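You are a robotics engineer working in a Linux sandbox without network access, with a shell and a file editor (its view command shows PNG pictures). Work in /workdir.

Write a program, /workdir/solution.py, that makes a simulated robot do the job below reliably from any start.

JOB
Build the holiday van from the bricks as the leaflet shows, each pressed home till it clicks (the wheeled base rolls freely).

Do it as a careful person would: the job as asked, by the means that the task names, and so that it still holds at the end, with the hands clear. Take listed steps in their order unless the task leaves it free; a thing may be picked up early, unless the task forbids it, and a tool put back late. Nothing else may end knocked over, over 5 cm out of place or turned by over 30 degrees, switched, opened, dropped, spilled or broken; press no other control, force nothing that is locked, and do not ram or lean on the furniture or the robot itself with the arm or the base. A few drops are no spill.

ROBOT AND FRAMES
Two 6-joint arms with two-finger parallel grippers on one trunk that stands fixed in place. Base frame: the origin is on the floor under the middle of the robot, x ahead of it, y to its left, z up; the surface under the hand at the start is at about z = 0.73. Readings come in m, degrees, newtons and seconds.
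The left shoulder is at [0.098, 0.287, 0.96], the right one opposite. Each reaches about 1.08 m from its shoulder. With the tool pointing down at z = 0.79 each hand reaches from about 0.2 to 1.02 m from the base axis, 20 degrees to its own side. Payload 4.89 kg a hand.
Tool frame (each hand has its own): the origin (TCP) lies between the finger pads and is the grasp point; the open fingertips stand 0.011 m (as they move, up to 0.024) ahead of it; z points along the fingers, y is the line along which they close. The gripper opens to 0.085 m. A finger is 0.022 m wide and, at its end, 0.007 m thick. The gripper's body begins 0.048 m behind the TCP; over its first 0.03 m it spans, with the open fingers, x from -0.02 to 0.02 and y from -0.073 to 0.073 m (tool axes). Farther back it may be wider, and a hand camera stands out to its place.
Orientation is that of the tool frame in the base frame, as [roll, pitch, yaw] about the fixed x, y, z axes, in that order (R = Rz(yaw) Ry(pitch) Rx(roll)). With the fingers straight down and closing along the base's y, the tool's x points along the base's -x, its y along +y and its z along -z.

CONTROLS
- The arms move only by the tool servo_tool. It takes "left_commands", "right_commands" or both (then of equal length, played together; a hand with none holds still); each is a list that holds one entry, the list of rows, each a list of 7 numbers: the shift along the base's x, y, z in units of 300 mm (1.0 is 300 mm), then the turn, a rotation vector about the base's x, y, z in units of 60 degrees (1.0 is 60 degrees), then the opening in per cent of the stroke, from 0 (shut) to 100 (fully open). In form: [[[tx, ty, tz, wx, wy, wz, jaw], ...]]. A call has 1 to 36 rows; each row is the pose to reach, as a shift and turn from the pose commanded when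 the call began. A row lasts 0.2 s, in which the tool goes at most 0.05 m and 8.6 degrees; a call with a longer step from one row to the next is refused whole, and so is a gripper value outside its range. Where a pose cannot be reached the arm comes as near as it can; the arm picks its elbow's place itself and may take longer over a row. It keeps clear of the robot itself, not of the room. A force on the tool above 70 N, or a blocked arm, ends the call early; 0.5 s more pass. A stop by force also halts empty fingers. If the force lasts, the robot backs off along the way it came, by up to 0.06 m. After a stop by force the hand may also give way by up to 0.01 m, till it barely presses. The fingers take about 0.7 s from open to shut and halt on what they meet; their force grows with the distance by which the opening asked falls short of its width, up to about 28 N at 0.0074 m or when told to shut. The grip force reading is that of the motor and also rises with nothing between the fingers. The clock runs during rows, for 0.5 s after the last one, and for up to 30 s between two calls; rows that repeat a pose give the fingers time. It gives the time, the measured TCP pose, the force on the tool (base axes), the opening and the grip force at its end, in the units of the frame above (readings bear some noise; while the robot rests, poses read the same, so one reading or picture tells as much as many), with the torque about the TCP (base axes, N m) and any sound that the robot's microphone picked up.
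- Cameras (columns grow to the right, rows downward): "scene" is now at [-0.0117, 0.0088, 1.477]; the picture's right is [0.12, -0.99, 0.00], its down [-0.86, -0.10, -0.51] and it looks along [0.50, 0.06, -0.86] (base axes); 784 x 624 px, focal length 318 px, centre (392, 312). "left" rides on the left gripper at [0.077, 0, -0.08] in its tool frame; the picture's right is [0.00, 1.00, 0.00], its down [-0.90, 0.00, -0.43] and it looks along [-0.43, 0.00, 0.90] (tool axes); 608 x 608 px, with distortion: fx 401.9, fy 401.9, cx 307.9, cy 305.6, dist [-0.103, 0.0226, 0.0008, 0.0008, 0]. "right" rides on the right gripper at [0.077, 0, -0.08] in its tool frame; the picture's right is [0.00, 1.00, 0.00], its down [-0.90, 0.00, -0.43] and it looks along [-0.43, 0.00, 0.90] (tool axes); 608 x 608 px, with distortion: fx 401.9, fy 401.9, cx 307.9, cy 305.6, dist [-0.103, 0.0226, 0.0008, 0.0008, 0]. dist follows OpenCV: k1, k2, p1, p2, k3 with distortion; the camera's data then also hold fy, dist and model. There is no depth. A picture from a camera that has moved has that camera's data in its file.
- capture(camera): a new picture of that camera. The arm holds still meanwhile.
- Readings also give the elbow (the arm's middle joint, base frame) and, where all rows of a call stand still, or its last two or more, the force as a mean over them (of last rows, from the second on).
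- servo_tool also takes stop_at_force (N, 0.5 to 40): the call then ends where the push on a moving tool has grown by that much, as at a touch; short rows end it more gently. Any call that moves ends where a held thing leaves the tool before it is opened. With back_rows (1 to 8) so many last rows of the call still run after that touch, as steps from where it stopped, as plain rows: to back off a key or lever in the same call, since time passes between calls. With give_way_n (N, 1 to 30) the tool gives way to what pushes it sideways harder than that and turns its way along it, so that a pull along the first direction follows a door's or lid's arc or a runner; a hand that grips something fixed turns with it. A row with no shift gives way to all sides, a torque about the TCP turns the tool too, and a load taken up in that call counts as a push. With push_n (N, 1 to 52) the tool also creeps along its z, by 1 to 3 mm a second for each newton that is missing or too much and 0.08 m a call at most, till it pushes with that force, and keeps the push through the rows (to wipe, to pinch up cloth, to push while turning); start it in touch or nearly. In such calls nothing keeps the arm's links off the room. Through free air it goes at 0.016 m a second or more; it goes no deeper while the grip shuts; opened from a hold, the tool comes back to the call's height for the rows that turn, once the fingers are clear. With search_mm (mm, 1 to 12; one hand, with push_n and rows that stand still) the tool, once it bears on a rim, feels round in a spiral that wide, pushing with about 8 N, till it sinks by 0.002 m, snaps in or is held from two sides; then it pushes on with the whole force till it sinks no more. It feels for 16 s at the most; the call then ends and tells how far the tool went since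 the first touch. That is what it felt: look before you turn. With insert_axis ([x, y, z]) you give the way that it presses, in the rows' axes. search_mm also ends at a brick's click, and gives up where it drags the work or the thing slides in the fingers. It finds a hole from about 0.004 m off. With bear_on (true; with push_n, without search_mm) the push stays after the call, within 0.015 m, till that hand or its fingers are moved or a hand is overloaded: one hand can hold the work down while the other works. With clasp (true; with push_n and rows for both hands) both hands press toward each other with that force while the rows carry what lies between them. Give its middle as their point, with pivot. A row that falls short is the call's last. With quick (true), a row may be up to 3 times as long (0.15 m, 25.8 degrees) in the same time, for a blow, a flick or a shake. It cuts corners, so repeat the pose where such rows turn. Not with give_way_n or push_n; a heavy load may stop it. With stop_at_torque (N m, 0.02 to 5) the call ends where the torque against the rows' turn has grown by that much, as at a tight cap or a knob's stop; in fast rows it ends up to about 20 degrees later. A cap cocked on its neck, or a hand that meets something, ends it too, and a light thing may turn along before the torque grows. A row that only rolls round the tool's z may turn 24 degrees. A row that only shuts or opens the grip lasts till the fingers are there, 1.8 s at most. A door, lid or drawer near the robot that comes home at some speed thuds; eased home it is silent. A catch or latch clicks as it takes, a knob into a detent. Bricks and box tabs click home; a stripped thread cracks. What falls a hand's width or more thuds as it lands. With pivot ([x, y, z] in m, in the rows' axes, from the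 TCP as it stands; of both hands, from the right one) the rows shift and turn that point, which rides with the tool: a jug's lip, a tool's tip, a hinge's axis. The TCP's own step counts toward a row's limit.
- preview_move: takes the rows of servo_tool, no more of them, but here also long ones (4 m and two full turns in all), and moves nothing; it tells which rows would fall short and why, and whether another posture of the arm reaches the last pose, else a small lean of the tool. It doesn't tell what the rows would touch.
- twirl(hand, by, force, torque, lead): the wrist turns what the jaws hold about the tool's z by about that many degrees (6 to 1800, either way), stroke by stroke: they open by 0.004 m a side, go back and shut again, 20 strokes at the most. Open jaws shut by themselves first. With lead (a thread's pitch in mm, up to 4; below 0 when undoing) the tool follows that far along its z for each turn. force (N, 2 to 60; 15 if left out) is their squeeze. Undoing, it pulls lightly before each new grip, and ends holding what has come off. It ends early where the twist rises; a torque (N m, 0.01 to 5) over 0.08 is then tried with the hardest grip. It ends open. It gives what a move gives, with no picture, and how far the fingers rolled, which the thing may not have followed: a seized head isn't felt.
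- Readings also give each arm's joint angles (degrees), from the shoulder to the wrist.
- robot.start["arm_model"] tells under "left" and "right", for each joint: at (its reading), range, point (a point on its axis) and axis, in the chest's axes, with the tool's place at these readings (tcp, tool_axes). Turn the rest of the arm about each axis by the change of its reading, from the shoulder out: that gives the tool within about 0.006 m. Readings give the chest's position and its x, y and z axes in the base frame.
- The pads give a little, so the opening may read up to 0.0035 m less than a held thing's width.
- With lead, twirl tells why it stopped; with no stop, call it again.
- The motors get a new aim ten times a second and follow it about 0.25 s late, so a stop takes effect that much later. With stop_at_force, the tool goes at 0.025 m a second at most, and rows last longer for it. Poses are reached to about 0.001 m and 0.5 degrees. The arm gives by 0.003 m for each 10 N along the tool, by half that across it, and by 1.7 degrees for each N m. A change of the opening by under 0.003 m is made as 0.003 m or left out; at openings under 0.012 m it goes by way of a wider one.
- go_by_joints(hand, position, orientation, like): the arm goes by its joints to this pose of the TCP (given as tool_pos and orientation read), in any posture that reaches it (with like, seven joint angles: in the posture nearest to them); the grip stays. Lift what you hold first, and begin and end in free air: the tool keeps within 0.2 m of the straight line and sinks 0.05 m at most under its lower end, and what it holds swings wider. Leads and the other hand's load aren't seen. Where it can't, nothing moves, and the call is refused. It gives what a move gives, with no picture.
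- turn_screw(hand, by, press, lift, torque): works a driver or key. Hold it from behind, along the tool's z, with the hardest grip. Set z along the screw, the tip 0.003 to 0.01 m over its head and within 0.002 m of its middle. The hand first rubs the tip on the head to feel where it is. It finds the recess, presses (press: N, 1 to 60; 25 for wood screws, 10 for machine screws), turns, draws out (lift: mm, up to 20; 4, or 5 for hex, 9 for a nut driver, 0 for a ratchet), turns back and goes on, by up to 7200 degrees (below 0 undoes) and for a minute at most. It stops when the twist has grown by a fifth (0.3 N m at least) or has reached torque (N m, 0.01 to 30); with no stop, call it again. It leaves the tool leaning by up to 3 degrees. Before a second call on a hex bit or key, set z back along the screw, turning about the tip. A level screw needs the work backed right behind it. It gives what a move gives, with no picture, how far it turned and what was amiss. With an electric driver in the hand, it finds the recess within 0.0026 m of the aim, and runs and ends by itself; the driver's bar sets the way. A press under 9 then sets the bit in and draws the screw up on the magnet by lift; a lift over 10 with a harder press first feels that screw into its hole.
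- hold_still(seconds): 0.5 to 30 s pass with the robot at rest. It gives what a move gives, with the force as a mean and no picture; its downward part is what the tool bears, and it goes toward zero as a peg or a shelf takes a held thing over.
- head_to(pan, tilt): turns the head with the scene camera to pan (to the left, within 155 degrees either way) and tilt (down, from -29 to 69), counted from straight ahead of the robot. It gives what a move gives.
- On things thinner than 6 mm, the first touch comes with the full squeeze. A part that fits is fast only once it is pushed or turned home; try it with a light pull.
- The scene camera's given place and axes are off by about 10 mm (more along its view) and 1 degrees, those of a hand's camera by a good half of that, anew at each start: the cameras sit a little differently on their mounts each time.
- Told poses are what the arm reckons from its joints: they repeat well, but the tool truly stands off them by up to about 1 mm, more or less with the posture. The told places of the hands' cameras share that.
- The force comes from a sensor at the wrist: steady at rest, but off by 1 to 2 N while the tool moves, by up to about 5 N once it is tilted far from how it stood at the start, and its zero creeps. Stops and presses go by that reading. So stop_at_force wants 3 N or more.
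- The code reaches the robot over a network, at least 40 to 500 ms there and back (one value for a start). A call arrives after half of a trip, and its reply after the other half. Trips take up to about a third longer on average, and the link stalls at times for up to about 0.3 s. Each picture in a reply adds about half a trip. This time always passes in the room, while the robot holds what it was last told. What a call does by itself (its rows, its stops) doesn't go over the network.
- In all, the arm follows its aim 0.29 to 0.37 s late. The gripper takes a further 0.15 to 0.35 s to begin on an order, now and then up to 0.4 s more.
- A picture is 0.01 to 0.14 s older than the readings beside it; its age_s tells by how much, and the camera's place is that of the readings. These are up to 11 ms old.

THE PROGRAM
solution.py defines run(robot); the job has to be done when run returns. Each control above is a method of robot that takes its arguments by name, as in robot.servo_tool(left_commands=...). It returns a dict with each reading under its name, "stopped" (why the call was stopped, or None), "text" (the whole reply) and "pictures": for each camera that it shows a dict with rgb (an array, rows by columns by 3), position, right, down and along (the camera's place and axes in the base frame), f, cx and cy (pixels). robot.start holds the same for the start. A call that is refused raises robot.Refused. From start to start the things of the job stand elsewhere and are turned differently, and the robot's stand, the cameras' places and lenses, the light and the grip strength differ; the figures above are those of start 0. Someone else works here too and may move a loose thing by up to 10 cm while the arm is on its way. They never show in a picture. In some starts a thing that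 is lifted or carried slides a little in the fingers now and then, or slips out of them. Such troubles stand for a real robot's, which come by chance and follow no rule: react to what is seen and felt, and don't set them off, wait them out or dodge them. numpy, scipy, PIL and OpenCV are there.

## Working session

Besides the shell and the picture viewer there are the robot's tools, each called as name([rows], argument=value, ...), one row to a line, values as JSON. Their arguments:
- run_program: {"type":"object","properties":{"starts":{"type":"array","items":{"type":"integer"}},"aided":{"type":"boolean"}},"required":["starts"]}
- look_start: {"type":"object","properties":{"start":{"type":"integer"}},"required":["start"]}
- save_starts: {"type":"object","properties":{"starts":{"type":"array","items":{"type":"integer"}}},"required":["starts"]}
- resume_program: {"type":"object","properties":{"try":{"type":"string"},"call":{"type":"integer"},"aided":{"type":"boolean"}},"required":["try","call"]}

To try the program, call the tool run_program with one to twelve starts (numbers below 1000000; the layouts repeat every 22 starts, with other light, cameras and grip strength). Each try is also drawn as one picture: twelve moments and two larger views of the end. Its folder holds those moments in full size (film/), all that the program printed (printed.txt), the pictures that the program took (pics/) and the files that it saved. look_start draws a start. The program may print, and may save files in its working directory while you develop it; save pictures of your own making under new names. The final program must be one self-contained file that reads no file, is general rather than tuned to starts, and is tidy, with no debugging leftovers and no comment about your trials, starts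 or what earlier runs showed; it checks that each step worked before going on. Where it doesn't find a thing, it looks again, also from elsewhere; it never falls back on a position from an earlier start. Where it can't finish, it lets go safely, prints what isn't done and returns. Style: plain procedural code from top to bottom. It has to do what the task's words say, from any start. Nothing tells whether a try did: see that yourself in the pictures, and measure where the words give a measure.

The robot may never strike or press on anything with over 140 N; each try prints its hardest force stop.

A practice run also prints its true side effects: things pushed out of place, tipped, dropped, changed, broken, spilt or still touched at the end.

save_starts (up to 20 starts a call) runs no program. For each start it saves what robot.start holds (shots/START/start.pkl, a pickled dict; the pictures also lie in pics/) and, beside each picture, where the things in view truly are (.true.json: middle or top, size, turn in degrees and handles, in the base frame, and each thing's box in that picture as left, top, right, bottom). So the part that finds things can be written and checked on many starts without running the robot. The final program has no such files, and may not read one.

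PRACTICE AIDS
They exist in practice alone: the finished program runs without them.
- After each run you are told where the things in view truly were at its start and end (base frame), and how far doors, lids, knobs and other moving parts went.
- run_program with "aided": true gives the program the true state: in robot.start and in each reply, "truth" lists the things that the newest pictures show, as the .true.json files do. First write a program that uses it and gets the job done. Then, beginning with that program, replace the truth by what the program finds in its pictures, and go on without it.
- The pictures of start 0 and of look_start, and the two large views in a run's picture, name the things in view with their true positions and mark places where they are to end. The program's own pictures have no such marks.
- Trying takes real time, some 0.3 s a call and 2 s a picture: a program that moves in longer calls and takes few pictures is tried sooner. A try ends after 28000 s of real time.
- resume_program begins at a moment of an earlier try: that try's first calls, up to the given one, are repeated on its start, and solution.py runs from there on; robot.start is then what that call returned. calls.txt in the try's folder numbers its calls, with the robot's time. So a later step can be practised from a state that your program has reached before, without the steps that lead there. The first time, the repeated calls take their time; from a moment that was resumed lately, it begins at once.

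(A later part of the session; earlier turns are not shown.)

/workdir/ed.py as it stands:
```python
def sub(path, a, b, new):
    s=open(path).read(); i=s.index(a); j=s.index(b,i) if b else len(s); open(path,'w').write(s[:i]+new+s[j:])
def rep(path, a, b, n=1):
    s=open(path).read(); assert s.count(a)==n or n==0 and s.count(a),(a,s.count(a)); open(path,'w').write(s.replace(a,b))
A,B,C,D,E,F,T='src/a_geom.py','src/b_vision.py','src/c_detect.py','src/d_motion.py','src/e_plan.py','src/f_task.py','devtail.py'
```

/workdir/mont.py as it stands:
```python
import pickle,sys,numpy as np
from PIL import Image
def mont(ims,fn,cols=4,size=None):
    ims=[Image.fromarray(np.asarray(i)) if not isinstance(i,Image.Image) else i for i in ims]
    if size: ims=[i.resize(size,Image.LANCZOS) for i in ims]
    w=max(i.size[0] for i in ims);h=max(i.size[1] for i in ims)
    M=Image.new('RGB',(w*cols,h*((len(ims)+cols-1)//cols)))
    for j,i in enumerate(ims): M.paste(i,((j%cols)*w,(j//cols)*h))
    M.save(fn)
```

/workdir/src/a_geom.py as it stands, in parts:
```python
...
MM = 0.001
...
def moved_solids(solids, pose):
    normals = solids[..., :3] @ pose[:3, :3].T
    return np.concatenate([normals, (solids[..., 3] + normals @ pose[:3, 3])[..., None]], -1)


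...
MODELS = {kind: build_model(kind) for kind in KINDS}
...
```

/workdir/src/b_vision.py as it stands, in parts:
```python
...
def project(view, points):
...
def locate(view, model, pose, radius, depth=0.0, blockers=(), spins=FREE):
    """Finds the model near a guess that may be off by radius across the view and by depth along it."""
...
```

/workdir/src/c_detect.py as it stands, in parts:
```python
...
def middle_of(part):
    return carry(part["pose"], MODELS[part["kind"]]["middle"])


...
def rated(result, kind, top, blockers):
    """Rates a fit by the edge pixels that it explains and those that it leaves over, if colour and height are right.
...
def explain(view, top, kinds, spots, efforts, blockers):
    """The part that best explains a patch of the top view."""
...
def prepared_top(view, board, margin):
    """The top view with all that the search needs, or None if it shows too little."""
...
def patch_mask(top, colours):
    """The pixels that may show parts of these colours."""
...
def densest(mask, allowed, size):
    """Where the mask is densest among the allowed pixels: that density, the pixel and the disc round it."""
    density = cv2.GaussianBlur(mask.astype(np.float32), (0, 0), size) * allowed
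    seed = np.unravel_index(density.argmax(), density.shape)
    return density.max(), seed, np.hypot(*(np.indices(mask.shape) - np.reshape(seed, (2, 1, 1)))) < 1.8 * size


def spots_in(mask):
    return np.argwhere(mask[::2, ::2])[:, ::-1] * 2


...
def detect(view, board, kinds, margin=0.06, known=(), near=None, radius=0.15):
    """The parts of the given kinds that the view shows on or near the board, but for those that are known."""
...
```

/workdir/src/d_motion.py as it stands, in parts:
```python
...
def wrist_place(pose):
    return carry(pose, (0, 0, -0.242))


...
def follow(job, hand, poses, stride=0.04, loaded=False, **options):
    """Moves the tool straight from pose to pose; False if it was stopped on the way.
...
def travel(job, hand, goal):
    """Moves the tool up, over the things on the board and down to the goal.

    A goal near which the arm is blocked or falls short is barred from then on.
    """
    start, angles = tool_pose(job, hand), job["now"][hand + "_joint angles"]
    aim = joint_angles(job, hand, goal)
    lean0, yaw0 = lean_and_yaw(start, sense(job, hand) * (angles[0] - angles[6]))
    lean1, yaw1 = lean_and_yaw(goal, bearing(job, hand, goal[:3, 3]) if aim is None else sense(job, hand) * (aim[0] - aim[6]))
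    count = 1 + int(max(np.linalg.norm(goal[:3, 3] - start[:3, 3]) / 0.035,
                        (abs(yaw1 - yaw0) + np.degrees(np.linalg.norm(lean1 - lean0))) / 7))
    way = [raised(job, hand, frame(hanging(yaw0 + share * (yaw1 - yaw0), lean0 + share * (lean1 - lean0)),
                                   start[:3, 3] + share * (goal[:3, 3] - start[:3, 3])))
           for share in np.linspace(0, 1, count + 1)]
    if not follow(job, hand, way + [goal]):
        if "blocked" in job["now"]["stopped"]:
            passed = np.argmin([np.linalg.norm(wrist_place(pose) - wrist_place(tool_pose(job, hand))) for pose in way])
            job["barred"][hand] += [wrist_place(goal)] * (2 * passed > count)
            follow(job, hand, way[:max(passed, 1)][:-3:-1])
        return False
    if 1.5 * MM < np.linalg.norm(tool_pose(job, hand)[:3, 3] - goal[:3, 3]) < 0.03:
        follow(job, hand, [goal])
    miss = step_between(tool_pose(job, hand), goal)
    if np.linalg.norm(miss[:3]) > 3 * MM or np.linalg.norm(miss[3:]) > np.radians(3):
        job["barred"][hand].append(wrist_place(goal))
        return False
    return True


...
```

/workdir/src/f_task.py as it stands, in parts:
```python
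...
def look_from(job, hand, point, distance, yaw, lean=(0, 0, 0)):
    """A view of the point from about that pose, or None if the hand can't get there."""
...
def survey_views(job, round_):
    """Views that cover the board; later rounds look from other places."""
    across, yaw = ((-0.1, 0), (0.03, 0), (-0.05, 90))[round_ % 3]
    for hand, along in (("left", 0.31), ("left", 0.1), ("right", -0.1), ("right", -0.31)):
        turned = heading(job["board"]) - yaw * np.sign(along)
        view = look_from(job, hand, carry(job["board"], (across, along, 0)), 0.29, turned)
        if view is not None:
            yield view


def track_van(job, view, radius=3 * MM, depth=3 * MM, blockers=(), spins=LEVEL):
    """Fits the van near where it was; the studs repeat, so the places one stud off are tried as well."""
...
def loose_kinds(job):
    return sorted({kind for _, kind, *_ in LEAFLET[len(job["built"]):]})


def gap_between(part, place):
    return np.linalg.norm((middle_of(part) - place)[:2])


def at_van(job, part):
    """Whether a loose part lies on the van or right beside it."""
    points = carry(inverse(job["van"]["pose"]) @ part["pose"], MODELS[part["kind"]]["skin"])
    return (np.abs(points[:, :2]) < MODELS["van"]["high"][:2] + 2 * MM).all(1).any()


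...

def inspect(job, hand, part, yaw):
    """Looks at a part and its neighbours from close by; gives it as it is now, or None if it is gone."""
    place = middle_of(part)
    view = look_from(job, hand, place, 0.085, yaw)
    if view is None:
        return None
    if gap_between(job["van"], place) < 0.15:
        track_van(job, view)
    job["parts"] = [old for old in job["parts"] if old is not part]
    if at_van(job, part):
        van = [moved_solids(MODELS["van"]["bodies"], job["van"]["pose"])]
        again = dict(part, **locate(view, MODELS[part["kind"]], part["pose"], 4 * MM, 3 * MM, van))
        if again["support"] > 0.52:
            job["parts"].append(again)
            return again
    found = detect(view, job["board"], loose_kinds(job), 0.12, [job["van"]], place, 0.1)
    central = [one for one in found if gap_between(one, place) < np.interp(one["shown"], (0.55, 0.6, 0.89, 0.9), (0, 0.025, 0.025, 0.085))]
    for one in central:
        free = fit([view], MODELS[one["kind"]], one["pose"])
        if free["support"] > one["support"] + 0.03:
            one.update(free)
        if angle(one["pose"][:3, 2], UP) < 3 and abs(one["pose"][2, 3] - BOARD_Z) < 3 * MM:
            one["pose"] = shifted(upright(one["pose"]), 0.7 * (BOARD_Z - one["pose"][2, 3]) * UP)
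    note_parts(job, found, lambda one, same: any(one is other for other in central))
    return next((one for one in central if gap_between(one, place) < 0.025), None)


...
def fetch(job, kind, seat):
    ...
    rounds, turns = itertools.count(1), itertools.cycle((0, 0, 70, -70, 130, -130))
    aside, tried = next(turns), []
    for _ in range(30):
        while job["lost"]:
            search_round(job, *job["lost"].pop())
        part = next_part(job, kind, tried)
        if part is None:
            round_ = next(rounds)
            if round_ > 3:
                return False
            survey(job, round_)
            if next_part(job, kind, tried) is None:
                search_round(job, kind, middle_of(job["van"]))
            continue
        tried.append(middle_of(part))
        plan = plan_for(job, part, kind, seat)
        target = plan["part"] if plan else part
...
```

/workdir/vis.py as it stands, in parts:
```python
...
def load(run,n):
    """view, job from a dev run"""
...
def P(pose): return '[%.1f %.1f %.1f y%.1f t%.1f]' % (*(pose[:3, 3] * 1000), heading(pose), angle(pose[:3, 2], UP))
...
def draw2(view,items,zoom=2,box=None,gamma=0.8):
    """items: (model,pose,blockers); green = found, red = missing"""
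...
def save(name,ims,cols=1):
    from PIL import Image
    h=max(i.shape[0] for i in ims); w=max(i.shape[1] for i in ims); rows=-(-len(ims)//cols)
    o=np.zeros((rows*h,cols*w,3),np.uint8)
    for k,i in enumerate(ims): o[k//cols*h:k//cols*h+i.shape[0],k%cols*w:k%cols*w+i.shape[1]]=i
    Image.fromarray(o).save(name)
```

```bash
cd /workdir && python3 - <<'E'
from ed import *
rep(D,'''            job["barred"][hand] += [wrist_place(goal)] * (2 * passed > count)
            follow(job, hand, way[:max(passed, 1)][:-3:-1])
''','''            follow(job, hand, way[:max(passed, 1)][:-3:-1])
            if 2 * passed > count:
                job["barred"][hand].append(wrist_place(goal))
''')
E
cat src/c_detect.py | sed -n 95,368p; sed -n '876,884p;950,954p;972,992p' runs/021_start106/log.txt | cut -c1-200
```

```text
    bare = (top["valid"] > 0) & (top["outside"] < -0.015) & ~grown(busy, 25)
    grey = np.median(rgb[bare] if bare.sum() > 500 else rgb[top["valid"] > 0], 0)
    spread = np.dstack([rgb * bare[..., None], bare]).astype(np.float32)
    spread = cv2.blur(cv2.blur(spread, (61, 61)), (61, 61))
    return rgb - (spread[..., :3] + 0.1 * grey) / (spread[..., 3:] + 0.1)


def has_colour(tint, colour):
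    """Whether a tint may be that colour; glare makes all of them pale."""
    r, g, b = np.moveaxis(tint, -1, 0)
    return {"blue": (b - r > 0.2) & (b - g > 0.1) & (b > -0.9),
            "green": (g - r > 0.15) & (g - b > 0.1),
            "red": (r - g > 0.25) & (g - b < 0.35 * (r - g)),
            "yellow": (r - g > 0) & (g - b > 0.1 + 0.6 * (r - g)) & (r > -0.5),
            "white": (np.abs(r - g) < 0.25) & (g - b > -0.25) & (g - b < 0.4) & (g > -0.3),
            "any": np.ones(r.shape, bool)}[colour]


def direction_maps(top):
    """For eight directions, how near each pixel lies to an edge that faces that way."""
    xx, xy, yy = ((top[a] * top[b]).sum(2) for a, b in (("dx", "dx"), ("dx", "dy"), ("dy", "dy")))
    maps = []
    for arc in np.arange(8) * np.pi / 8:
        swing = (xx - yy) / 2 * np.cos(2 * arc) + xy * np.sin(2 * arc)
        across, slant = (np.sqrt(np.maximum((xx + yy) / 2 + sign * swing, 0)) for sign in (1, -1))
        contrast = np.maximum(across - 1.5 * slant, 0) / top["light"]
        strength = (contrast ** 2 / (contrast ** 2 + 0.05 ** 2)).astype(np.float32)
        maps.append(cv2.GaussianBlur(cv2.dilate(strength, disc(3)), (0, 0), 1.0))
    maps = np.array(maps)
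    maps = top["valid"] * (maps - 0.4 * maps.mean(0) - 0.15)
    return np.pad(maps, ((0, 0), (120, 120), (120, 120))).astype(np.float32)


def resting_turns(kind, effort, axes):
    """How a part may lie: upright; with more effort leaning about one of the axes, on a side or on its head."""
    period = 360 / len(symmetries(kind))
    step = 3 if kind == "van" else 7.5 if effort else 5
    upright = [turn("z", yaw) for yaw in np.arange(0, period, step)]
    if not effort:
        return np.array(upright)
    sides = [turn("x", 180)] + ([] if kind == "plate" else [turn("y", -90), turn("x", 90)])
    if kind == "slope":
        sides += [turn("y", 90), turn("y", 142), turn("x", -90)]
    lying = [turn("z", yaw) @ side for side in sides for yaw in np.arange(0, 360, step)]
    if effort == 1:
        return np.array(lying + [turn(axis, lean) @ one for axis in axes for lean in (14, 24, 34) for one in upright])
    ways = [turn("z", way)[:, 0] for way in range(0, 360, 45)]
    return np.array([turn(axis, lean) @ one for axis in ways for lean in (18, 36) for one in upright] +
                    [turn(axis, 24) @ one for axis in axes for one in lying])


def template_poses(top, kind, spots, effort, count):
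    """The likeliest poses of a part whose middle shows at one of the spots (pixels)."""
    model, board, maps, eye = MODELS[kind], top["board"], top["maps"], top["camera"][:3, 3]
    anchor = spots[np.linalg.norm(spots - spots.mean(0), axis=1).argmin()]
    local = carry(inverse(board), top["points"][anchor[1], anchor[0]])[:2]
    rims = [np.sign(local[i]) * np.cross(UP, board[:3, i]) for i in (0, 1) if abs(local[i]) > BOARD_HALF[i] - 0.06]
    turns = resting_turns(kind, effort, top.get("ledges", rims))
    heights = board[2, 3] - ((model["corners"] - model["middle"]) @ turns[:, 2].T).min(0)
    heights -= 6 * MM * bool(rims) * (1 + (np.abs(turns[:, 2]).max(1) < 0.99))

    def on_ray(spot, z):
        ray = top["points"][spot[1], spot[0]] - eye
        return eye + np.multiply.outer((z - eye[2]) / ray[2], ray)

    edges = model["edges"][np.random.default_rng(0).permutation(len(model["edges"]))]
    samples = 300 if kind == "van" else 150
    starts = (spots[:, 1] + 120) * maps.shape[2] + spots[:, 0] + 120
    scores = []
    for rotation, middle in zip(turns, on_ray(anchor, heights)):
        shown = edges[facing_edges(edges, (eye - middle) @ rotation + model["middle"])]
        part = shown[:samples]
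        points = (part[:, :3] - model["middle"]) @ rotation.T + middle
        pixels, ahead = project(top, np.array([points, points + MM * part[:, 3:6] @ rotation.T]))
        along = ahead - pixels
        way = np.round(np.arctan2(along[:, 0], -along[:, 1]) / (np.pi / 8)).astype(int) % 8
        offset = np.round(pixels - anchor).astype(int).clip(-119, 119)
        index = (way * maps.shape[1] + offset[:, 1]) * maps.shape[2] + offset[:, 0]
        weight = part[:, 13] / MM * np.linalg.norm(along, axis=1) * len(shown) / len(part)
        scores.append(weight.astype(np.float32) @ maps.take(index[:, None] + starts))
    poses = []
    for best in np.argsort(-np.max(scores, 1)):
        middle = on_ray(spots[scores[best].argmax()], heights[best])
        pose = frame(turns[best], middle - turns[best] @ model["middle"])
        if all(pose_gap(kind, pose, other) > 8 * MM for other in poses):
            poses.append(pose)
        if len(poses) == count:
            break
    return poses


def symmetries(kind):
    nx, ny, _, _ = KINDS[kind]
    return [frame(turn("z", yaw)) for yaw in range(0, 360, 360 if kind in ("slope", "van") else 90 if nx == ny else 180)]


def pose_gap(kind, a, b):
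    """How far the corners of a part move between two poses, at the least."""
    corners = MODELS[kind]["corners"]
    return min(np.linalg.norm(carry(a @ same, corners) - carry(b, corners), axis=1).max() for same in symmetries(kind))


def middle_of(part):
    return carry(part["pose"], MODELS[part["kind"]]["middle"])


def lowest(kind, pose):
    return carry(pose, MODELS[kind]["edges"][:, :3])[:, 2].min()


def edge_pixels(top):
    """The top view's edge pixels, the way that each runs and its strength (0 to 1)."""
    dx, dy = (np.int16(1000 * top[axis] / top["light"][..., None]) for axis in ("dx", "dy"))
    row, column = np.nonzero(cv2.Canny(dx, dy, 12, 24, L2gradient=True) * top["valid"])
    slopes = dx[row, column] + 1j * dy[row, column]
    across, contrast = np.angle((slopes ** 2).sum(1)) / 2, np.linalg.norm(slopes, axis=1) / 1000
    return np.c_[column, row], np.c_[-np.sin(across), np.cos(across)], contrast ** 2 / (contrast ** 2 + 0.04 ** 2)


def rated(result, kind, top, blockers):
    """Rates a fit by the edge pixels that it explains and those that it leaves over, if colour and height are right.

    Edges that all run one way, like the board's rim, make no part.
    """
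    model, pose = MODELS[kind], result["pose"]
    inside = outline_mask(top, model, pose) & (top["valid"] > 0)
    edges = moved_edges(visible_edges(top, model, pose, blockers)[0], pose)
    if not (len(edges) > 20 and inside.any() and -30 * MM < lowest(kind, pose) - top["board"][2, 3] < 22 * MM and
            has_colour(np.median(top["tint"][inside], 0), KINDS[kind][3])):
        return dict(result, kind=kind, rating=-np.inf)
    pixels = project(top, edges[:, :3])
    along = unit(project(top, edges[:, :3] + MM * edges[:, 3:6]) - pixels)
    close = grown(inside, 3)[top["edges"][0][:, 1], top["edges"][0][:, 0]]
    spots, ways, strength = (column[close] for column in top["edges"])
    distance, index = cKDTree(pixels).query(spots, 6)
    agrees = (np.exp(-0.5 * (np.maximum(distance - 0.9, 0) / 0.6) ** 2) * (along[index] * ways[:, None]).sum(2) ** 4).max(1)
    spare = strength @ (distance[:, 0] > 2.5)
    crosswise = np.linalg.eigvalsh(ways.T * (strength * agrees) @ ways)[0]
    rating = min(strength @ agrees * (0.4 + result["support"]) - spare, 5 * crosswise)
    return dict(result, kind=kind, spare=spare, rating=rating)


def stands_firm(part, board):
    """Whether an upright part has its weight well over the board, at the board's height."""
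    return board_outside(board, middle_of(part)) < -15 * MM and abs(part["pose"][2, 3] - board[2, 3]) < 5 * MM


def explain(view, top, kinds, spots, efforts, blockers):
    """The part that best explains a patch of the top view."""
    best = {"rating": -np.inf, "support": 0.0}
    for effort in efforts:
        level, spins = effort == 0, FREE if effort else LEVEL
        guesses = [rated(fit([top], MODELS[kind], pose, (4, 3, 2, 1.5), blockers, spins), kind, top, blockers)
                   for kind in kinds for pose in template_poses(top, kind, spots, effort, 3 if level else 5)]
        guesses.sort(key=lambda guess: -guess["rating"])
        for rank, guess in enumerate(guesses):
            kind = guess["kind"]
            rivals = sum(other["kind"] == kind for other in guesses[:rank])
            if kind == "van" or guess["rating"] > max(60, 0.5 * guesses[0]["rating"]) and rivals < (2 if level else 3):
                result = locate(view, MODELS[kind], guess["pose"], 2.4 * MM, 6 * MM, blockers, spins)
                result = rated(result, kind, top, blockers)
                result["rating"] *= (1.0, 0.88, 0.8)[effort]
                best = max(best, result, key=lambda one: one["rating"])
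        if best["support"] > 0.62 and best["spare"] < 0.08 * best["rating"] and (effort or stands_firm(best, top["board"])):
            break
    return best


def prepared_top(view, board, margin):
    """The top view with all that the search needs, or None if it shows too little."""
    top = top_view(view, board, margin)
    if top is None or top["valid"].sum() < 2000:
        return None
    busy = busy_mask(top)
    return dict(top, busy=busy, tint=tints(top, busy), maps=direction_maps(top), edges=edge_pixels(top))


def patch_mask(top, colours):
    """The pixels that may show parts of these colours."""
    mask, busy = np.any([has_colour(top["tint"], colour) for colour in colours], 0), top["busy"]
    if "white" in colours:
        mask &= busy | grown(busy, 41) & (top["tint"][..., 1] > 0.2)
    else:
        mask &= busy if "any" in colours else grown(busy, 15)
    return cv2.morphologyEx(mask.astype(np.uint8), cv2.MORPH_OPEN, np.ones((3, 3))) > 0


def densest(mask, allowed, size):
    """Where the mask is densest among the allowed pixels: that density, the pixel and the disc round it."""
    density = cv2.GaussianBlur(mask.astype(np.float32), (0, 0), size) * allowed
    seed = np.unravel_index(density.argmax(), density.shape)
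    return density.max(), seed, np.hypot(*(np.indices(mask.shape) - np.reshape(seed, (2, 1, 1)))) < 1.8 * size


def spots_in(mask):
    return np.argwhere(mask[::2, ::2])[:, ::-1] * 2


def convincing(part):
    return part["rating"] > 120 and part["support"] > 0.5


def detect(view, board, kinds, margin=0.06, known=(), near=None, radius=0.15):
    """The parts of the given kinds that the view shows on or near the board, but for those that are known."""
    top = prepared_top(view, board, margin)
    if top is None:
        return []
    wanted = (top["outside"] < margin) & (top["valid"] > 0)
    if near is not None:
        wanted &= np.linalg.norm((top["points"] - near)[..., :2], axis=2) < radius
    inner = cv2.distanceTransform(np.pad(top["valid"][1:-1, 1:-1], 1), cv2.DIST_L2, 3) > 22
    taken, blockers, parts = np.zeros_like(wanted), [], []
    for part in known:
        taken |= outline_mask(top, MODELS[part["kind"]], part["pose"])
        blockers.append(moved_solids(MODELS[part["kind"]]["bodies"], part["pose"]))
    for colours in (["any"], ["blue"], ["green"], ["red"], ["white", "yellow"]):
        choice = [kind for kind in kinds if KINDS[kind][3] in colours]
        size, least = (30, 0.4) if "any" in colours else (15, 0.085)
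        left = patch_mask(top, colours) & (top["outside"] < margin)
        for _ in range(2 if "any" in colours else 16):
            left &= ~grown(taken, 19)
            density, seed, around = densest(left, wanted & ~taken, size)
            if not choice or density < least:
                break
            efforts = (0, 1, 2) if inner[seed] and "any" not in colours else (0,)
            best = explain(view, top, choice, spots_in(around & ~taken), efforts, blockers)
            if convincing(best):
                taken |= outline_mask(top, MODELS[best["kind"]], best["pose"])
                blockers.append(moved_solids(MODELS[best["kind"]]["bodies"], best["pose"]))
                parts.append(best)
                if "any" in colours:
                    break
            else:
                left &= ~grown(around, 13)
    return parts


def without_van(top, pose):
    """The top view, rid of the edges that belong to the van at this pose."""
    edges = moved_edges(visible_edges(top, MODELS["van"], pose)[0], pose)
    pixels = project(top, edges[:, :3])
    along = unit(project(top, edges[:, :3] + MM * edges[:, 3:6]) - pixels)
    spots, ways, strength = top["edges"]
    distance, index = cKDTree(pixels).query(spots, 6)
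    other = ~((distance < 1.6) & (np.abs((along[index] * ways[:, None]).sum(2)) > 0.85)).any(1)
    maps = top["maps"].copy()
    for way, arc in enumerate(np.arange(8) * np.pi / 8):
        own = np.zeros(maps.shape[1:], bool)
        column, row = np.round(pixels[np.abs(along @ (np.cos(arc), np.sin(arc))) < 0.4] + 120).astype(int).T
        own[row, column] = True
        maps[way][grown(own, 5)] = np.minimum(maps[way][grown(own, 5)], 0.05)
    return dict(top, maps=maps, edges=(spots[other], ways[other], strength[other]),
                ledges=[side * pose[:3, i] for i in (0, 1) for side in (-1, 1)])


def detect_stray(view, board, pose, kind):
    """The part of this kind that lies loose on the van at this pose or leans against it, or None."""
    blockers, found = [moved_solids(MODELS["van"]["bodies"], pose)], []
    for level in [0] + list(np.arange(DECK + STUD, MODELS["van"]["high"][2] + 0.7 * LAYER, LAYER)):
        top = prepared_top(view, shifted(board, level * UP), 0.1)
        if top is None or len(visible_edges(top, MODELS["van"], pose)[0]) < 20:
            continue
        top = without_van(top, pose)
        (column, row), strength = top["edges"][0].T, top["edges"][2]
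        left = np.zeros(top["valid"].shape)
        left[row, column] = strength
        left *= grown(has_colour(top["tint"], KINDS[kind][3]), 3)
        wanted = grown(outline_mask(top, MODELS["van"], pose), 41)
        for _ in range(2):
            density, _, around = densest(left, wanted, 15)
            if density > 0.015:
                found.append(explain(view, top, [kind], spots_in(around), (0, 1, 2), blockers))
                left *= ~around
    return max(filter(convincing, found), key=lambda part: part["rating"] * part["support"], default=None)
1823 443  #### BUILD 13 green
1823 443  > fetch (green, [16.0 0.0 95.9 y0.0 t0.0])
1824 443   = plan_for <right green tool[318.2 -469.7 757.4 y-167.7 t176.4] w32/43 down[457.1 -355.4 771.7 y-165.0 t150.0][456.1 -355.6 742.0 y-0.0 t0.0]> 
1824 443   > inspect (right, green[330.8 -465.6 730.8 y-6.1 t28.2] s0.63/1.00 r185, 12.25)
1829 444    . r 17  [325.2 -467.0 828.9 y-167.8 t179.8] [-0.27  0.28  0.01] F [1.0, 1.2, 0.4] w43.5 t982 
1830 445    look right view107
1830 445    = detect () 
1830 445   > survey (1)
1833 446    . r 12  [400.2 -320.1 1119.9 y-179.9 t179.7] [ 0.2 -0.1 -0.1] F [1.0, -0.2, 0.6] w43.5 t986 
1930 480   > inspect (right, green[327.1 -462.9 727.2 y-1.3 t22.0] s0.66/1.00 r197, -1.409)
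1936 481    . r 16  [322.7 -462.3 829.2 y178.6 t179.8] [-0.05  0.43  0.31] F [1.1, 0.8, 0.8] w43.5 t1086 
1937 482    look right view121
1938 482    = detect () 
1938 482   > survey (3)
1960 492   > inspect (right, green[330.3 -465.1 729.4 y89.4 t25.3] s0.62/1.00 r180, 69.35)
1966 493    . r 12  [325.3 -464.3 829.7 y-110.7 t179.8] [0.04 0.6  0.81] F [0.4, 0.7, 1.2] w43.5 t1115 
1967 494    look right view126
1968 494    = detect (green[330.8 -462.0 734.5 y89.0 t25.0] s0.71/1.00 r209) 
1968 494   < inspect green[330.8 -462.0 734.5 y89.0 t25.0] s0.71/1.00 r209 
1970 494   = plan_for <right green tool[322.1 -461.7 761.5 y178.9 t175.0] w32/43 down[459.7 -355.6 770.2 y180.0 t150.0][456.1 -355.6 742.0 y90.0 t0.0]> 
1970 494   > grasp (<right green tool[322.1 -461.7 761.5 y178.9 t175.0] w32/43 down[459.7 -355.6 770.2 y180.0 t150.0][456.1 -355.6 742.0 y90.0 t0.0]>)
1975 495    . r 14  [327.2 -462.0 816.8 y178.7 t174.9] [ 0.23 -0.61  0.5 ] F [0.9, 0.9, 1.3] w43.5 t1123 
1978 496    . r 15 {'stop_at_force': 6} [322.3 -461.5 761.2 y178.7 t174.9] [ 0.17  0.15 -0.31] F [1.1, 0.1, 1.4] w43.5 t1127 
1980 497    . r 1  [322.3 -461.4 761.3 y178.7 t174.9] [ 0.1   0.19 -0.09] F [1.1, -0.1, 1.6] w31.7 t1129 
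1980 497   < grasp True 
1980 497   > set_down ([459.7 -355.6 770.2 y180.0 t150.0])
1984 498    . r 9  [459.6 -355.2 834.9 y-179.8 t150.1] [-0.1   0.4  -0.27] F [0.2, 0.4, 0.9] w31.7 t1132 
1985 499    look right view127
1987 499    = see_held True [-10.3 0.1 24.0 y88.8 t149.6]
1996 500    . r 17 {'stop_at_force': 5} [460.3 -355.5 772.0 y178.6 t149.6] [0.9  0.25 0.12] F [0.2, 0.0, 1.5] w31.7 t1138 
1999 501    . r 8 {'stop_at_force': 3} [459.2 -355.4 767.6 y178.6 t149.6] [-0.2   0.35  0.72] F [-0.4, 0.7, 2.1] w31.7 t1141 STOP stopped in row 8 (right hand): the force on the tool changed by as muc
2001 502    . r 1  [459.2 -355.5 767.6 y178.6 t149.6] [ 0.  -0.1  0. ] F [-0.4, 1.0, 1.7] w43.5 t1143 
2003 503    . r 4  [487.1 -356.2 814.9 y178.6 t149.6] [ 0.07 -0.31 -0.14] F [-0.2, 1.1, 1.0] w43.5 t1144 
2003 503   = plan_for <right green tool[455.9 -355.2 771.7 y-180.0 t179.8] w32/43 BUILD> 
2003 503   > inspect (right, green[455.9 -355.3 741.7 y90.0 t0.2] s0.00/0.00 r0, 0.04739)
```

```bash
cd /workdir && cat src/b_vision.py
```

```text
# ---------------------------------------------------------------- pictures

def make_view(picture, tool=None, opening=None, fix=None):
    """A picture with its camera's pose, its gradients and the own fingers that hide some of it."""
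    axes = Rotation.from_matrix(np.array([picture["right"], picture["down"], picture["along"]]).T).as_matrix()
    told = frame(axes, picture["position"])
    rgb = np.asarray(picture["rgb"])[..., :3].astype(np.float32)
    soft = cv2.GaussianBlur(rgb, (0, 0), 0.6)
    view = {"rgb": rgb, "told": told, "camera": told if fix is None else told @ fix, "tool": tool, "opening": opening,
            "focal": np.array([picture["f"], picture.get("fy", picture["f"])]),
            "centre": np.array([picture["cx"], picture["cy"]]), "dist": picture.get("dist", np.zeros(5)),
            "dx": cv2.Scharr(soft, -1, 1, 0) / 32, "dy": cv2.Scharr(soft, -1, 0, 1) / 32,
            "light": cv2.GaussianBlur(rgb.mean(2), (0, 0), 2) + 30, "fingers": np.zeros((0, 10, 4)),
            "valid": np.ones(rgb.shape[:2], np.uint8)}
    if tool is not None:
        boxes = gripper_boxes(opening)[:11]
        view["fingers"] = moved_solids(np.array([block(*box) for box in boxes]), tool)
        view["hiding"] = [carry(tool, list(itertools.product(*box.T))) for box in boxes]
    return view


def project(view, points):
    local = (points - view["camera"][:3, 3]) @ view["camera"][:3, :3]
    depth = np.maximum(local[..., 2], 0.005)
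    x, y = local[..., 0] / depth, local[..., 1] / depth
    k1, k2, p1, p2, k3 = view["dist"]
    r2 = np.minimum(x * x + y * y, 2.0)
    scale = 1 + r2 * (k1 + r2 * (k2 + r2 * k3))
    bent = np.stack([x * scale + 2 * p1 * x * y + p2 * (r2 + 2 * x * x),
                     y * scale + p1 * (r2 + 2 * y * y) + 2 * p2 * x * y], -1)
    return bent * view["focal"] + view["centre"]


def in_picture(view, pixels, margin=3):
    size = np.array(view["rgb"].shape[1::-1])
    return ((pixels > margin) & (pixels < size - 1 - margin)).all(-1)


def sample(image, pixels, how=cv2.INTER_LINEAR):
    return cv2.remap(image, pixels.astype(np.float32), None, how, borderMode=cv2.BORDER_REPLICATE)


def visible_edges(view, model, pose, blockers=()):
    """The model's edge samples that this view should show, and their share of all that face it."""
    eye = view["camera"][:3, 3]
    local_eye = carry(inverse(pose), eye)
    edges = model["edges"][facing_edges(model["edges"], local_eye)]
    edges = edges[~hidden(edges[:, :3], local_eye, model["solids"])]
    points = carry(pose, edges[:, :3])
    pixels = project(view, points)
    keep = in_picture(view, pixels) & (sample(view["valid"], pixels[None])[0] > 0)
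    others = np.concatenate([view["fingers"], *blockers])
    if len(others):
        keep &= ~hidden(points, eye, others)
    return edges[keep], keep.mean()


def match_edges(view, edges, pose, reach):
    """Seeks each edge sample along its normal in the picture.

    Gives the samples' places, the pixels that they move per metre, the offsets
    found, the edges' strengths (0 to 1) and their weights.
    """
    points = carry(pose, edges[:, :3])
    pixels = project(view, points)
    slope = np.stack([project(view, points + 1e-5 * axis) - pixels for axis in np.eye(3)], -1) / 1e-5
    along = np.einsum("nij,nj->ni", slope, edges[:, 3:6] @ pose[:3, :3].T)
    weight = edges[:, 13] * np.linalg.norm(along, axis=1)
    normal = unit(along[:, ::-1] * [1, -1])
    steps = np.arange(-reach - 0.5, reach + 0.75, 0.5)
    line = pixels[:, None] + steps[:, None] * normal[:, None]
    dx, dy = sample(view["dx"], line, cv2.INTER_CUBIC), sample(view["dy"], line, cv2.INTER_CUBIC)
    nx, ny = normal[:, 0, None, None], normal[:, 1, None, None]
    across = np.linalg.norm(dx * nx + dy * ny, axis=2)
    slant = np.linalg.norm(dy * nx - dx * ny, axis=2)
    contrast = np.maximum(across - slant, 0)[:, 1:-1] / sample(view["light"], pixels[:, None])
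    peak = (across[:, 1:-1] >= across[:, :-2]) & (across[:, 1:-1] > across[:, 2:])
    strength = peak * contrast ** 2 / (contrast ** 2 + 0.03 ** 2)
    best = (strength * contrast ** 0.25 * np.exp(-0.7 * (steps[1:-1] / reach) ** 2)).argmax(1)
    rows = np.arange(len(best))
    before, top, after = (across[rows, best + i] for i in range(3))
    offset = steps[best + 1] + 0.25 * np.clip((after - before) / np.maximum(2 * top - before - after, 1e-6), -1, 1)
    return points, np.einsum("ni,nij->nj", normal, slope), offset, strength[rows, best], weight


def fit(views, model, pose, reaches=(4, 3, 3, 2, 2, 1.5, 1.5), blockers=(), spins=FREE, shifts=FREE):
    """Fits the model's edges to the views, turning it only about the axes spins and moving it only along shifts.

    Gives the pose, the share of its edges that are there (support) and how much
    of it is in view (shown).
    """
    freedoms = block_diag(shifts, np.reshape(spins, (-1, 3)))
    damping = np.diag([2e4] * len(shifts) + [30] * len(spins))
    failed = {"pose": pose, "support": 0.0, "shown": 0.0}
    for index, reach in enumerate(reaches):
        if index % 4 == 0:
            seen = [(view, *visible_edges(view, model, pose, blockers)) for view in views]
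            seen = [entry for entry in seen if len(entry[1]) > 20]
            if not seen:
                return failed
        found = [match_edges(view, edges, pose, reach) for view, edges, _ in seen]
        points, slope, offset, strength, weight = (np.concatenate(column) for column in zip(*found))
        centre = points.mean(0)
        rows = np.c_[slope, np.cross(points - centre, slope)] @ freedoms.T
        step = np.zeros(len(freedoms))
        for _ in range(4):
            trust = weight * strength / (1 + ((offset - rows @ step) / (0.3 * reach)) ** 2) ** 2
            step = np.linalg.solve(rows.T @ (rows * trust[:, None]) + damping, rows.T @ (trust * offset))
        pose = nudged(pose, step @ freedoms, centre)
    agrees = strength * np.exp(-0.5 * ((offset - rows @ step) / 0.6) ** 2)
    return {"pose": pose, "support": float(agrees @ weight / weight.sum()), "shown": max(share for *_, share in seen)}


def slide_fit(view, model, pose, radius, depths=(0,), blockers=(), spins=FREE):
    """Slides the model over the picture by up to radius (m), then fits it at the best few places."""
    edges, _ = visible_edges(view, model, pose, blockers)
    if len(edges) < 20:
        return fit([view], model, pose, blockers=blockers, spins=spins)
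    edges = edges[::1 + len(edges) // 400]
    points = carry(pose, edges[:, :3])
    ray = unit(points.mean(0) - view["camera"][:3, 3])
    first = unit(np.cross(ray, view["camera"][:3, 1]))
    ticks = np.arange(-radius, radius + 1e-9, 0.6 * MM)
    plane = (ticks[:, None, None] * first + ticks[None, :, None] * np.cross(ray, first)).reshape(-1, 3)
    pixels = project(view, points)
    normal = unit((project(view, points + 1e-5 * edges[:, 3:6] @ pose[:3, :3].T) - pixels)[:, ::-1] * [1, -1])
    peaks = []
    for depth in depths:
        shifts = plane + depth * ray
        tried = project(view, points + shifts[:, None])
        across = sample(view["dx"], tried) * normal[:, 0, None] + sample(view["dy"], tried) * normal[:, 1, None]
        contrast = np.linalg.norm(across, axis=2) / sample(view["light"], tried)
        score = ((contrast / (contrast + 0.05)) @ edges[:, 13]).reshape(len(ticks), -1).astype(np.float32)
        peaks += [(score.flat[i], shifts[i]) for i in np.flatnonzero(score >= cv2.dilate(score, np.ones((5, 5))))]
    peaks.sort(key=lambda peak: -peak[0])
    fits = [fit([view], model, shifted(pose, shift), blockers=blockers, spins=spins)
            for score, shift in peaks[:3] if score >= 0.85 * peaks[0][0]]
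    return max(fits, key=lambda result: result["support"])


def locate(view, model, pose, radius, depth=0.0, blockers=(), spins=FREE):
    """Finds the model near a guess that may be off by radius across the view and by depth along it."""
    depths = np.linspace(-depth, depth, 1 + 2 * int(np.ceil(depth / (3 * MM))))
    best = slide_fit(view, model, pose, radius, depths, blockers, spins)
    outline = dict(model, edges=model["edges"][model["edges"][:, 13] > 1.3 * MM])
    for _ in range(3):
        if best["support"] > 0.8:
            break
        rough = fit([view], outline, best["pose"], (7, 6, 5, 4), blockers, spins)["pose"]
        again = max(fit([view], model, rough, blockers=blockers, spins=spins),
                    slide_fit(view, model, best["pose"], 2.4 * MM, (-3 * MM, 0, 3 * MM), blockers, spins),
                    key=lambda result: result["support"])
        if again["support"] < best["support"] + 0.01:
            break
        best = again
    return best
```

```bash
cd /workdir && cat > t41.py <<'E'
from vis import *
run='021_start106'; ims=[]
for n in (107,121,126):
    v,job=load(run,n)
    part=[p for p in job['parts'] if p['kind']=='green'][0]
    r=locate(v,MODELS['green'],part['pose'],4*MM,6*MM)
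    top=prepared_top(v,job['board'],0.12); rr=rated(r,'green',top,[])
    print(n,P(part['pose']),P(r['pose']),r['support'],rr['rating'],rr.get('spare'))
    c=project(v,middle_of(part)).astype(int)
    ims.append(draw2(v,[(MODELS['green'],r['pose'],[])],2,(c[0]-90,c[1]-90,c[0]+90,c[1]+90)))
    m=patch_mask(top,['green']); print(m.sum(), densest(m,top['valid']>0,15)[:2])
    d,seed,around=densest(m,top['valid']>0,15)
    for ef in ((0,),(1,),(2,)):
        b=explain(v,top,['green'],spots_in(around),ef,[]); print(ef,P(b['pose']) if 'pose' in b else None,b['support'],b['rating'],b.get('spare'))
save('o.png',ims,2)
E
python3 t41.py
```

```text
107 [330.8 -465.6 730.8 y-6.1 t28.2] [331.1 -459.8 734.2 y-1.2 t25.9] 0.6492918222978202 -inf None
68 (np.float32(0.044290528), (np.int64(180), np.int64(150)))
(0,) None 0.0 -inf None
(1,) None 0.0 -inf None
(2,) None 0.0 -inf None
121 [327.1 -462.9 727.2 y-1.3 t22.0] [331.8 -461.7 735.3 y-1.2 t27.9] 0.6130116450703554 -inf None
188 (np.float32(0.11499986), (np.int64(205), np.int64(148)))
(0,) None 0.0 -inf None
(1,) None 0.0 -inf None
(2,) None 0.0 -inf None
126 [330.3 -465.1 729.4 y89.4 t25.3] [330.8 -462.0 734.5 y89.0 t25.0] 0.7094740066774211 237.8113882493352 19.93354645460859
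716 (np.float32(0.37859073), (np.int64(127), np.int64(139)))
(0,) [323.7 -465.2 738.6 y19.3 t0.0] 0.24654230780431036 65.84322550649875 29.749338589811174
(1,) [330.8 -462.0 734.5 y89.0 t25.0] 0.7096256433991657 209.30351932502103 19.93354645460859
(2,) [330.8 -462.0 734.5 y89.0 t25.0] 0.7096437173467948 190.27791375734165 19.93354645460859
```

View /workdir/o.png

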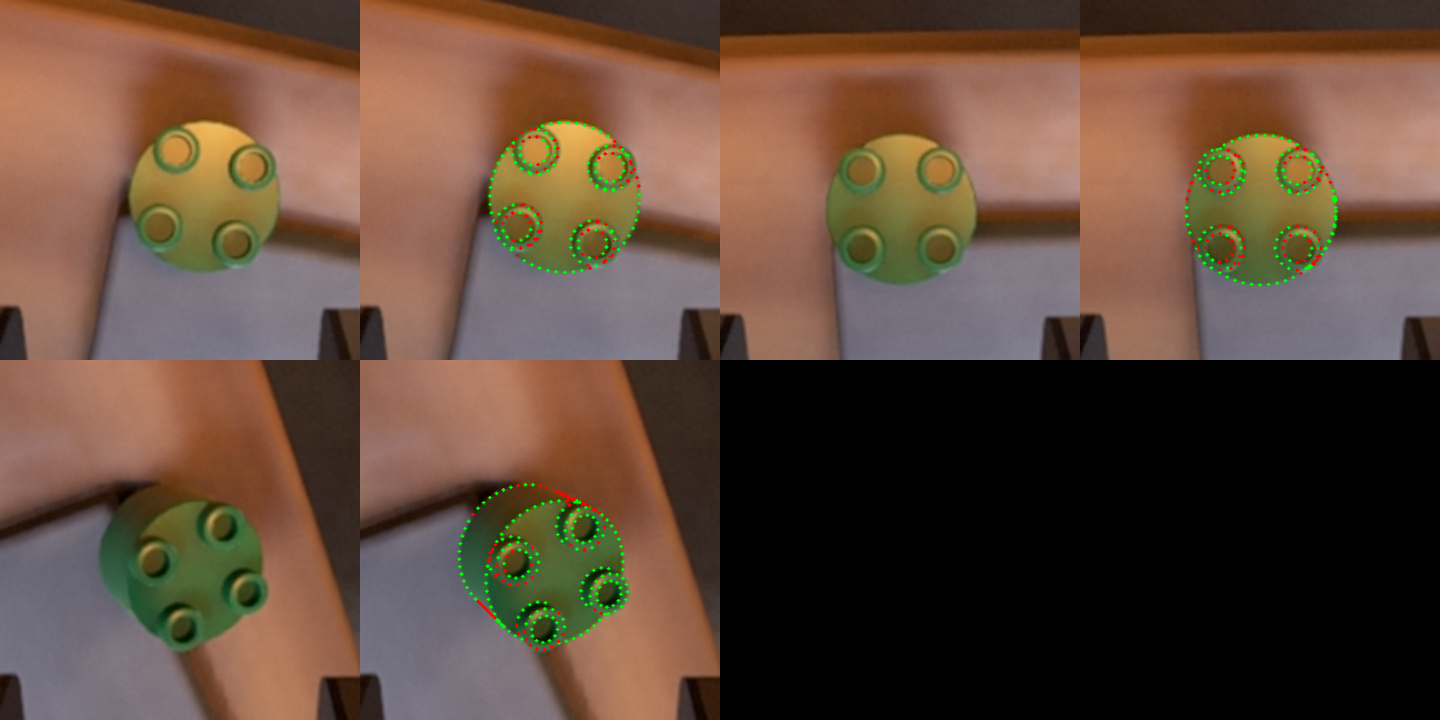

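```bash
cd /workdir && python3 - <<'E'
from ed import *
sub(F,'''def inspect(job, hand, part, yaw):''','''    central = [one''','''def still_there(job, view, part, depth):
    """The part in a list, if its edges show about where it was, whatever glare makes of its colour; else an empty list."""
    van = [moved_solids(MODELS["van"]["bodies"], job["van"]["pose"])]
    again = dict(part, **locate(view, MODELS[part["kind"]], part["pose"], 4 * MM, depth, van))
    return [again] if again["support"] > 0.52 else []


def inspect(job, hand, part, yaw):
    """Looks at a part and its neighbours from close by; gives it as it is now, or None if it is gone."""
    place = middle_of(part)
    view = look_from(job, hand, place, 0.085, yaw)
    if view is None:
        return None
    if gap_between(job["van"], place) < 0.15:
        track_van(job, view)
    job["parts"] = [old for old in job["parts"] if old is not part]
    found = still_there(job, view, part, 3 * MM) if at_van(job, part) else []
    if found:
        job["parts"] += found
        return found[0]
    found = detect(view, job["board"], loose_kinds(job), 0.12, [job["van"]], place, 0.1)
    if all(gap_between(one, place) > (0.07 if one["kind"] == part["kind"] else 0.025) for one in found):
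        found += still_there(job, view, part, 6 * MM)
''')
rep(F,'''((-0.1, 0), (0.03, 0), (-0.05, 90))[round_ % 3]''','''((-0.1, 0), (0.03, 0), (-0.05, 90), (-0.12, -70))[round_ % 4]''')
rep(F,'''            if round_ > 3:''','''            if round_ > 4:''')
E
grep -n "STOP\|####\|isn't\|put_on\|put_back\|meet" runs/021_start108/log.txt | cut -c1-200 | sed -n 1,60p
```

```text
85: 315  42  #### BUILD 0 brick
102: 351  48  > put_on ([-16.0 0.0 31.9 y0.0 t0.0])
133: 433  63  #### BUILD 1 brick
149: 455  69  > put_on ([-48.0 0.0 31.9 y0.0 t0.0])
177: 536  85  #### BUILD 2 brick
193: 560  91  > put_on ([16.0 0.0 31.9 y0.0 t0.0])
220: 619 106  #### BUILD 3 slope
236: 637 112  > put_on ([48.0 0.0 31.9 y0.0 t0.0])
278: 742 136  < put_on it sits askew in the fingers 
279: 742 136  > put_back ()
285: 763 140    . r 21 {'stop_at_force': 5} [552.1 -32.0 760.8 y-151.6 t179.3] [0.01 0.35 0.32] F [-0.6, 0.4, 0.7] w63.6 t336 STOP stopped in row 21 (right hand): the force on the tool changed by as m
302: 782 147  > put_on ([48.0 0.0 31.9 y0.0 t0.0])
328: 840 161  #### BUILD 4 windscreen
344: 857 167  > put_on ([24.0 0.0 51.1 y0.0 t0.0])
364: 895 178  #### BUILD 5 brick
380: 912 184  > put_on ([-48.0 0.0 51.1 y0.0 t0.0])
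406: 977 198  #### BUILD 6 window
421: 991 203  > put_on ([-8.0 24.0 51.1 y0.0 t0.0])
434:1015 210   . l 9 {'stop_at_force': 5} [574.9 128.5 852.4 y-90.6 t179.6] [ 0.03  0.11 13.89] F [0.1, -0.4, 0.0] w15.2 t482 STOP stopped in row 4 (left hand): the force on the tool changed by as muc
444:1029 217   . l 9 {'stop_at_force': 5} [574.6 128.3 852.4 y-90.6 t179.6] [-0.01 -0.13 13.8 ] F [-0.1, -0.8, 1.0] w15.2 t491 STOP stopped in row 4 (left hand): the force on the tool changed by as mu
459:1053 226   . l 9 {'stop_at_force': 5} [574.5 128.5 852.4 y-91.0 t179.7] [-0.16 -0.26 13.88] F [0.3, -0.7, 0.7] w15.2 t504 STOP stopped in row 4 (left hand): the force on the tool changed by as muc
466:1067 230   . l 9 {'stop_at_force': 5} [575.5 128.4 852.4 y-90.5 t179.7] [ 0.22 -0.09 14.17] F [0.2, -0.2, 0.9] w15.2 t509 STOP stopped in row 3 (left hand): the force on the tool changed by as muc
492:1112 244  #### BUILD 7 window
503:1128 248    . l 15 {'stop_at_force': 6} [325.8 406.3 781.2 y-174.4 t177.1] [ 0.45 -0.    5.99] F [-0.1, -0.5, 0.1] w28.0 t545  row 14 (row 14: the arm would meet the robot's body; short by 0.005 m
507:1134 250    . l 12  [477.0 319.4 890.7 y160.8 t166.2] [-64.99  38.25   3.83] F [0.7, 0.3, 0.2] w6.4 t549 STOP stopped in row 9 (left hand): the held thing left the tool; the commanded pose is now 
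527:1152 257  > put_on ([-8.0 -24.0 51.1 y0.0 t0.0])
556:1204 274  #### BUILD 8 brick
568:1220 279    . r 15 {'stop_at_force': 6} [358.2 -370.5 777.1 y-174.6 t179.5] [ 0.55 -0.09 14.15] F [0.2, -0.5, 0.2] w74.8 t612 STOP stopped in row 13 (right hand): the force on the tool changed by 
590:1251 288  > put_on ([-48.0 0.0 70.3 y0.0 t0.0])
623:1334 306  #### BUILD 9 plate
639:1352 312  > put_on ([-40.0 0.0 89.5 y0.0 t0.0])
689:1525 341  #### BUILD 10 plate
705:1540 347  > put_on ([8.0 0.0 89.5 y0.0 t0.0])
753:1649 372  #### BUILD 11 yellow
769:1663 378  > put_on ([-16.0 0.0 95.9 y0.0 t0.0])
792:1702 392  #### BUILD 12 red
803:1712 396    . r 7  [457.2 -409.9 832.6 y-134.3 t166.1] [ 0.43 14.26 16.73] F [0.0, 0.0, 0.7] w42.8 t866 STOP stopped in row 6 (right hand): the arm was blocked (forearm on something outside); the 
804:1713 397    . r 3  [457.3 -397.4 831.6 y-134.2 t165.3] [ 0.53 26.76 15.73] F [-0.1, 0.4, 0.2] w42.8 t868 STOP stopped in row 2 (right hand): the arm was blocked (forearm on something outside); the
815:1725 401    . r 19  [453.8 -396.4 834.4 y153.9 t165.1] [-1.08 25.3   1.08] F [-0.3, 0.6, 1.0] w42.8 t882 STOP stopped in row 9 (right hand): the arm was blocked (forearm on something outside); the
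816:1727 402    . r 17  [452.4 -387.1 830.1 y125.2 t162.7] [-2.24 38.18 15.5 ] F [-0.6, 0.2, 0.7] w42.8 t885 STOP stopped in row 6 (right hand): the arm was blocked (forearm on something outside); the
826:1733 405    . r 7  [456.3 -410.0 835.1 y137.5 t166.0] [-1.14 16.26 19.73] F [-0.5, 0.8, 0.8] w42.8 t891 STOP stopped in row 6 (right hand): the arm was blocked (forearm on something outside); the 
827:1734 406    . r 3  [456.6 -396.8 833.5 y137.9 t165.0] [-0.84 29.46 18.13] F [-0.5, 0.1, 0.3] w42.8 t893 STOP stopped in row 2 (right hand): the arm was blocked (forearm on something outside); the 
837:1742 409    . r 6  [462.0 -408.1 836.2 y-133.0 t166.2] [-3.24  6.88 18.86] F [-0.3, 0.5, 0.8] w42.8 t901 STOP stopped in row 6 (right hand): the arm was blocked (forearm on something outside); the
838:1744 410    . r 2  [461.8 -395.7 833.5 y-132.9 t165.6] [-3.44 19.28 16.16] F [-0.3, -0.1, 1.0] w42.8 t903 STOP stopped in row 2 (right hand): the arm was blocked (forearm on something outside); th
850:1757 415    . r 12  [456.7 -397.8 834.1 y-178.6 t165.9] [-3.19 23.83 18.15] F [-0.5, 0.0, 0.9] w42.8 t921 STOP stopped in row 5 (right hand): the arm was blocked (forearm on something outside); th
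851:1759 416    . r 8  [458.6 -391.7 829.3 y-160.3 t164.6] [-1.29 29.93 13.35] F [-0.4, 0.4, 0.8] w42.8 t923 STOP stopped in row 5 (right hand): the arm was blocked (forearm on something outside); the
862:1769 420    . r 6  [456.3 -391.5 833.5 y47.5 t164.4] [-8.32 25.59 16.73] F [-0.4, 0.2, 0.7] w42.8 t936 STOP stopped in row 6 (right hand): the arm was blocked (forearm on something outside); the c
863:1771 421    . r 2  [458.4 -387.2 828.5 y47.2 t163.7] [-6.22 29.89 11.73] F [-0.4, 0.2, 0.9] w42.8 t938 STOP stopped in row 2 (right hand): the arm was blocked (forearm on something outside); the c
873:1781 424    . r 19  [463.2 -393.1 833.3 y66.2 t164.8] [-7.44 19.66 14.73] F [-0.7, 0.1, 0.7] w42.8 t949 STOP stopped in row 16 (right hand): the arm was blocked (forearm on something outside); the
874:1781 425    . r 4  [465.4 -397.6 829.0 y60.4 t163.7] [-5.24 15.16 10.43] F [-0.5, 0.1, 0.9] w42.8 t950 STOP stopped in row 3 (right hand): the arm was blocked (forearm on something outside); the c
884:1789 428    . r 6  [449.0 -413.2 835.5 y135.4 t163.0] [ 0.73  3.9  18.85] F [-0.1, 0.4, 0.3] w42.8 t958 STOP stopped in row 6 (right hand): the arm was blocked (forearm on something outside); the 
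885:1790 429    . r 2  [446.5 -411.1 830.6 y135.8 t162.4] [-1.77  6.   13.95] F [-0.5, 0.4, 0.3] w42.8 t959 STOP stopped in row 2 (right hand): the arm was blocked; the commanded pose is now the measu
906:1829 440    . r 9 {'stop_at_force': 3} [441.1 -264.2 769.0 y-150.1 t170.6] [0.57 0.33 1.96] F [-0.3, 0.0, 0.5] w31.6 t995 STOP stopped in row 8 (right hand): the force on the tool changed by as mu
922:1846 447  > put_on ([-48.0 0.0 95.9 y0.0 t0.0])
947:1894 460  #### BUILD 13 green
962:1906 465  > put_on ([16.0 0.0 95.9 y0.0 t0.0])
```

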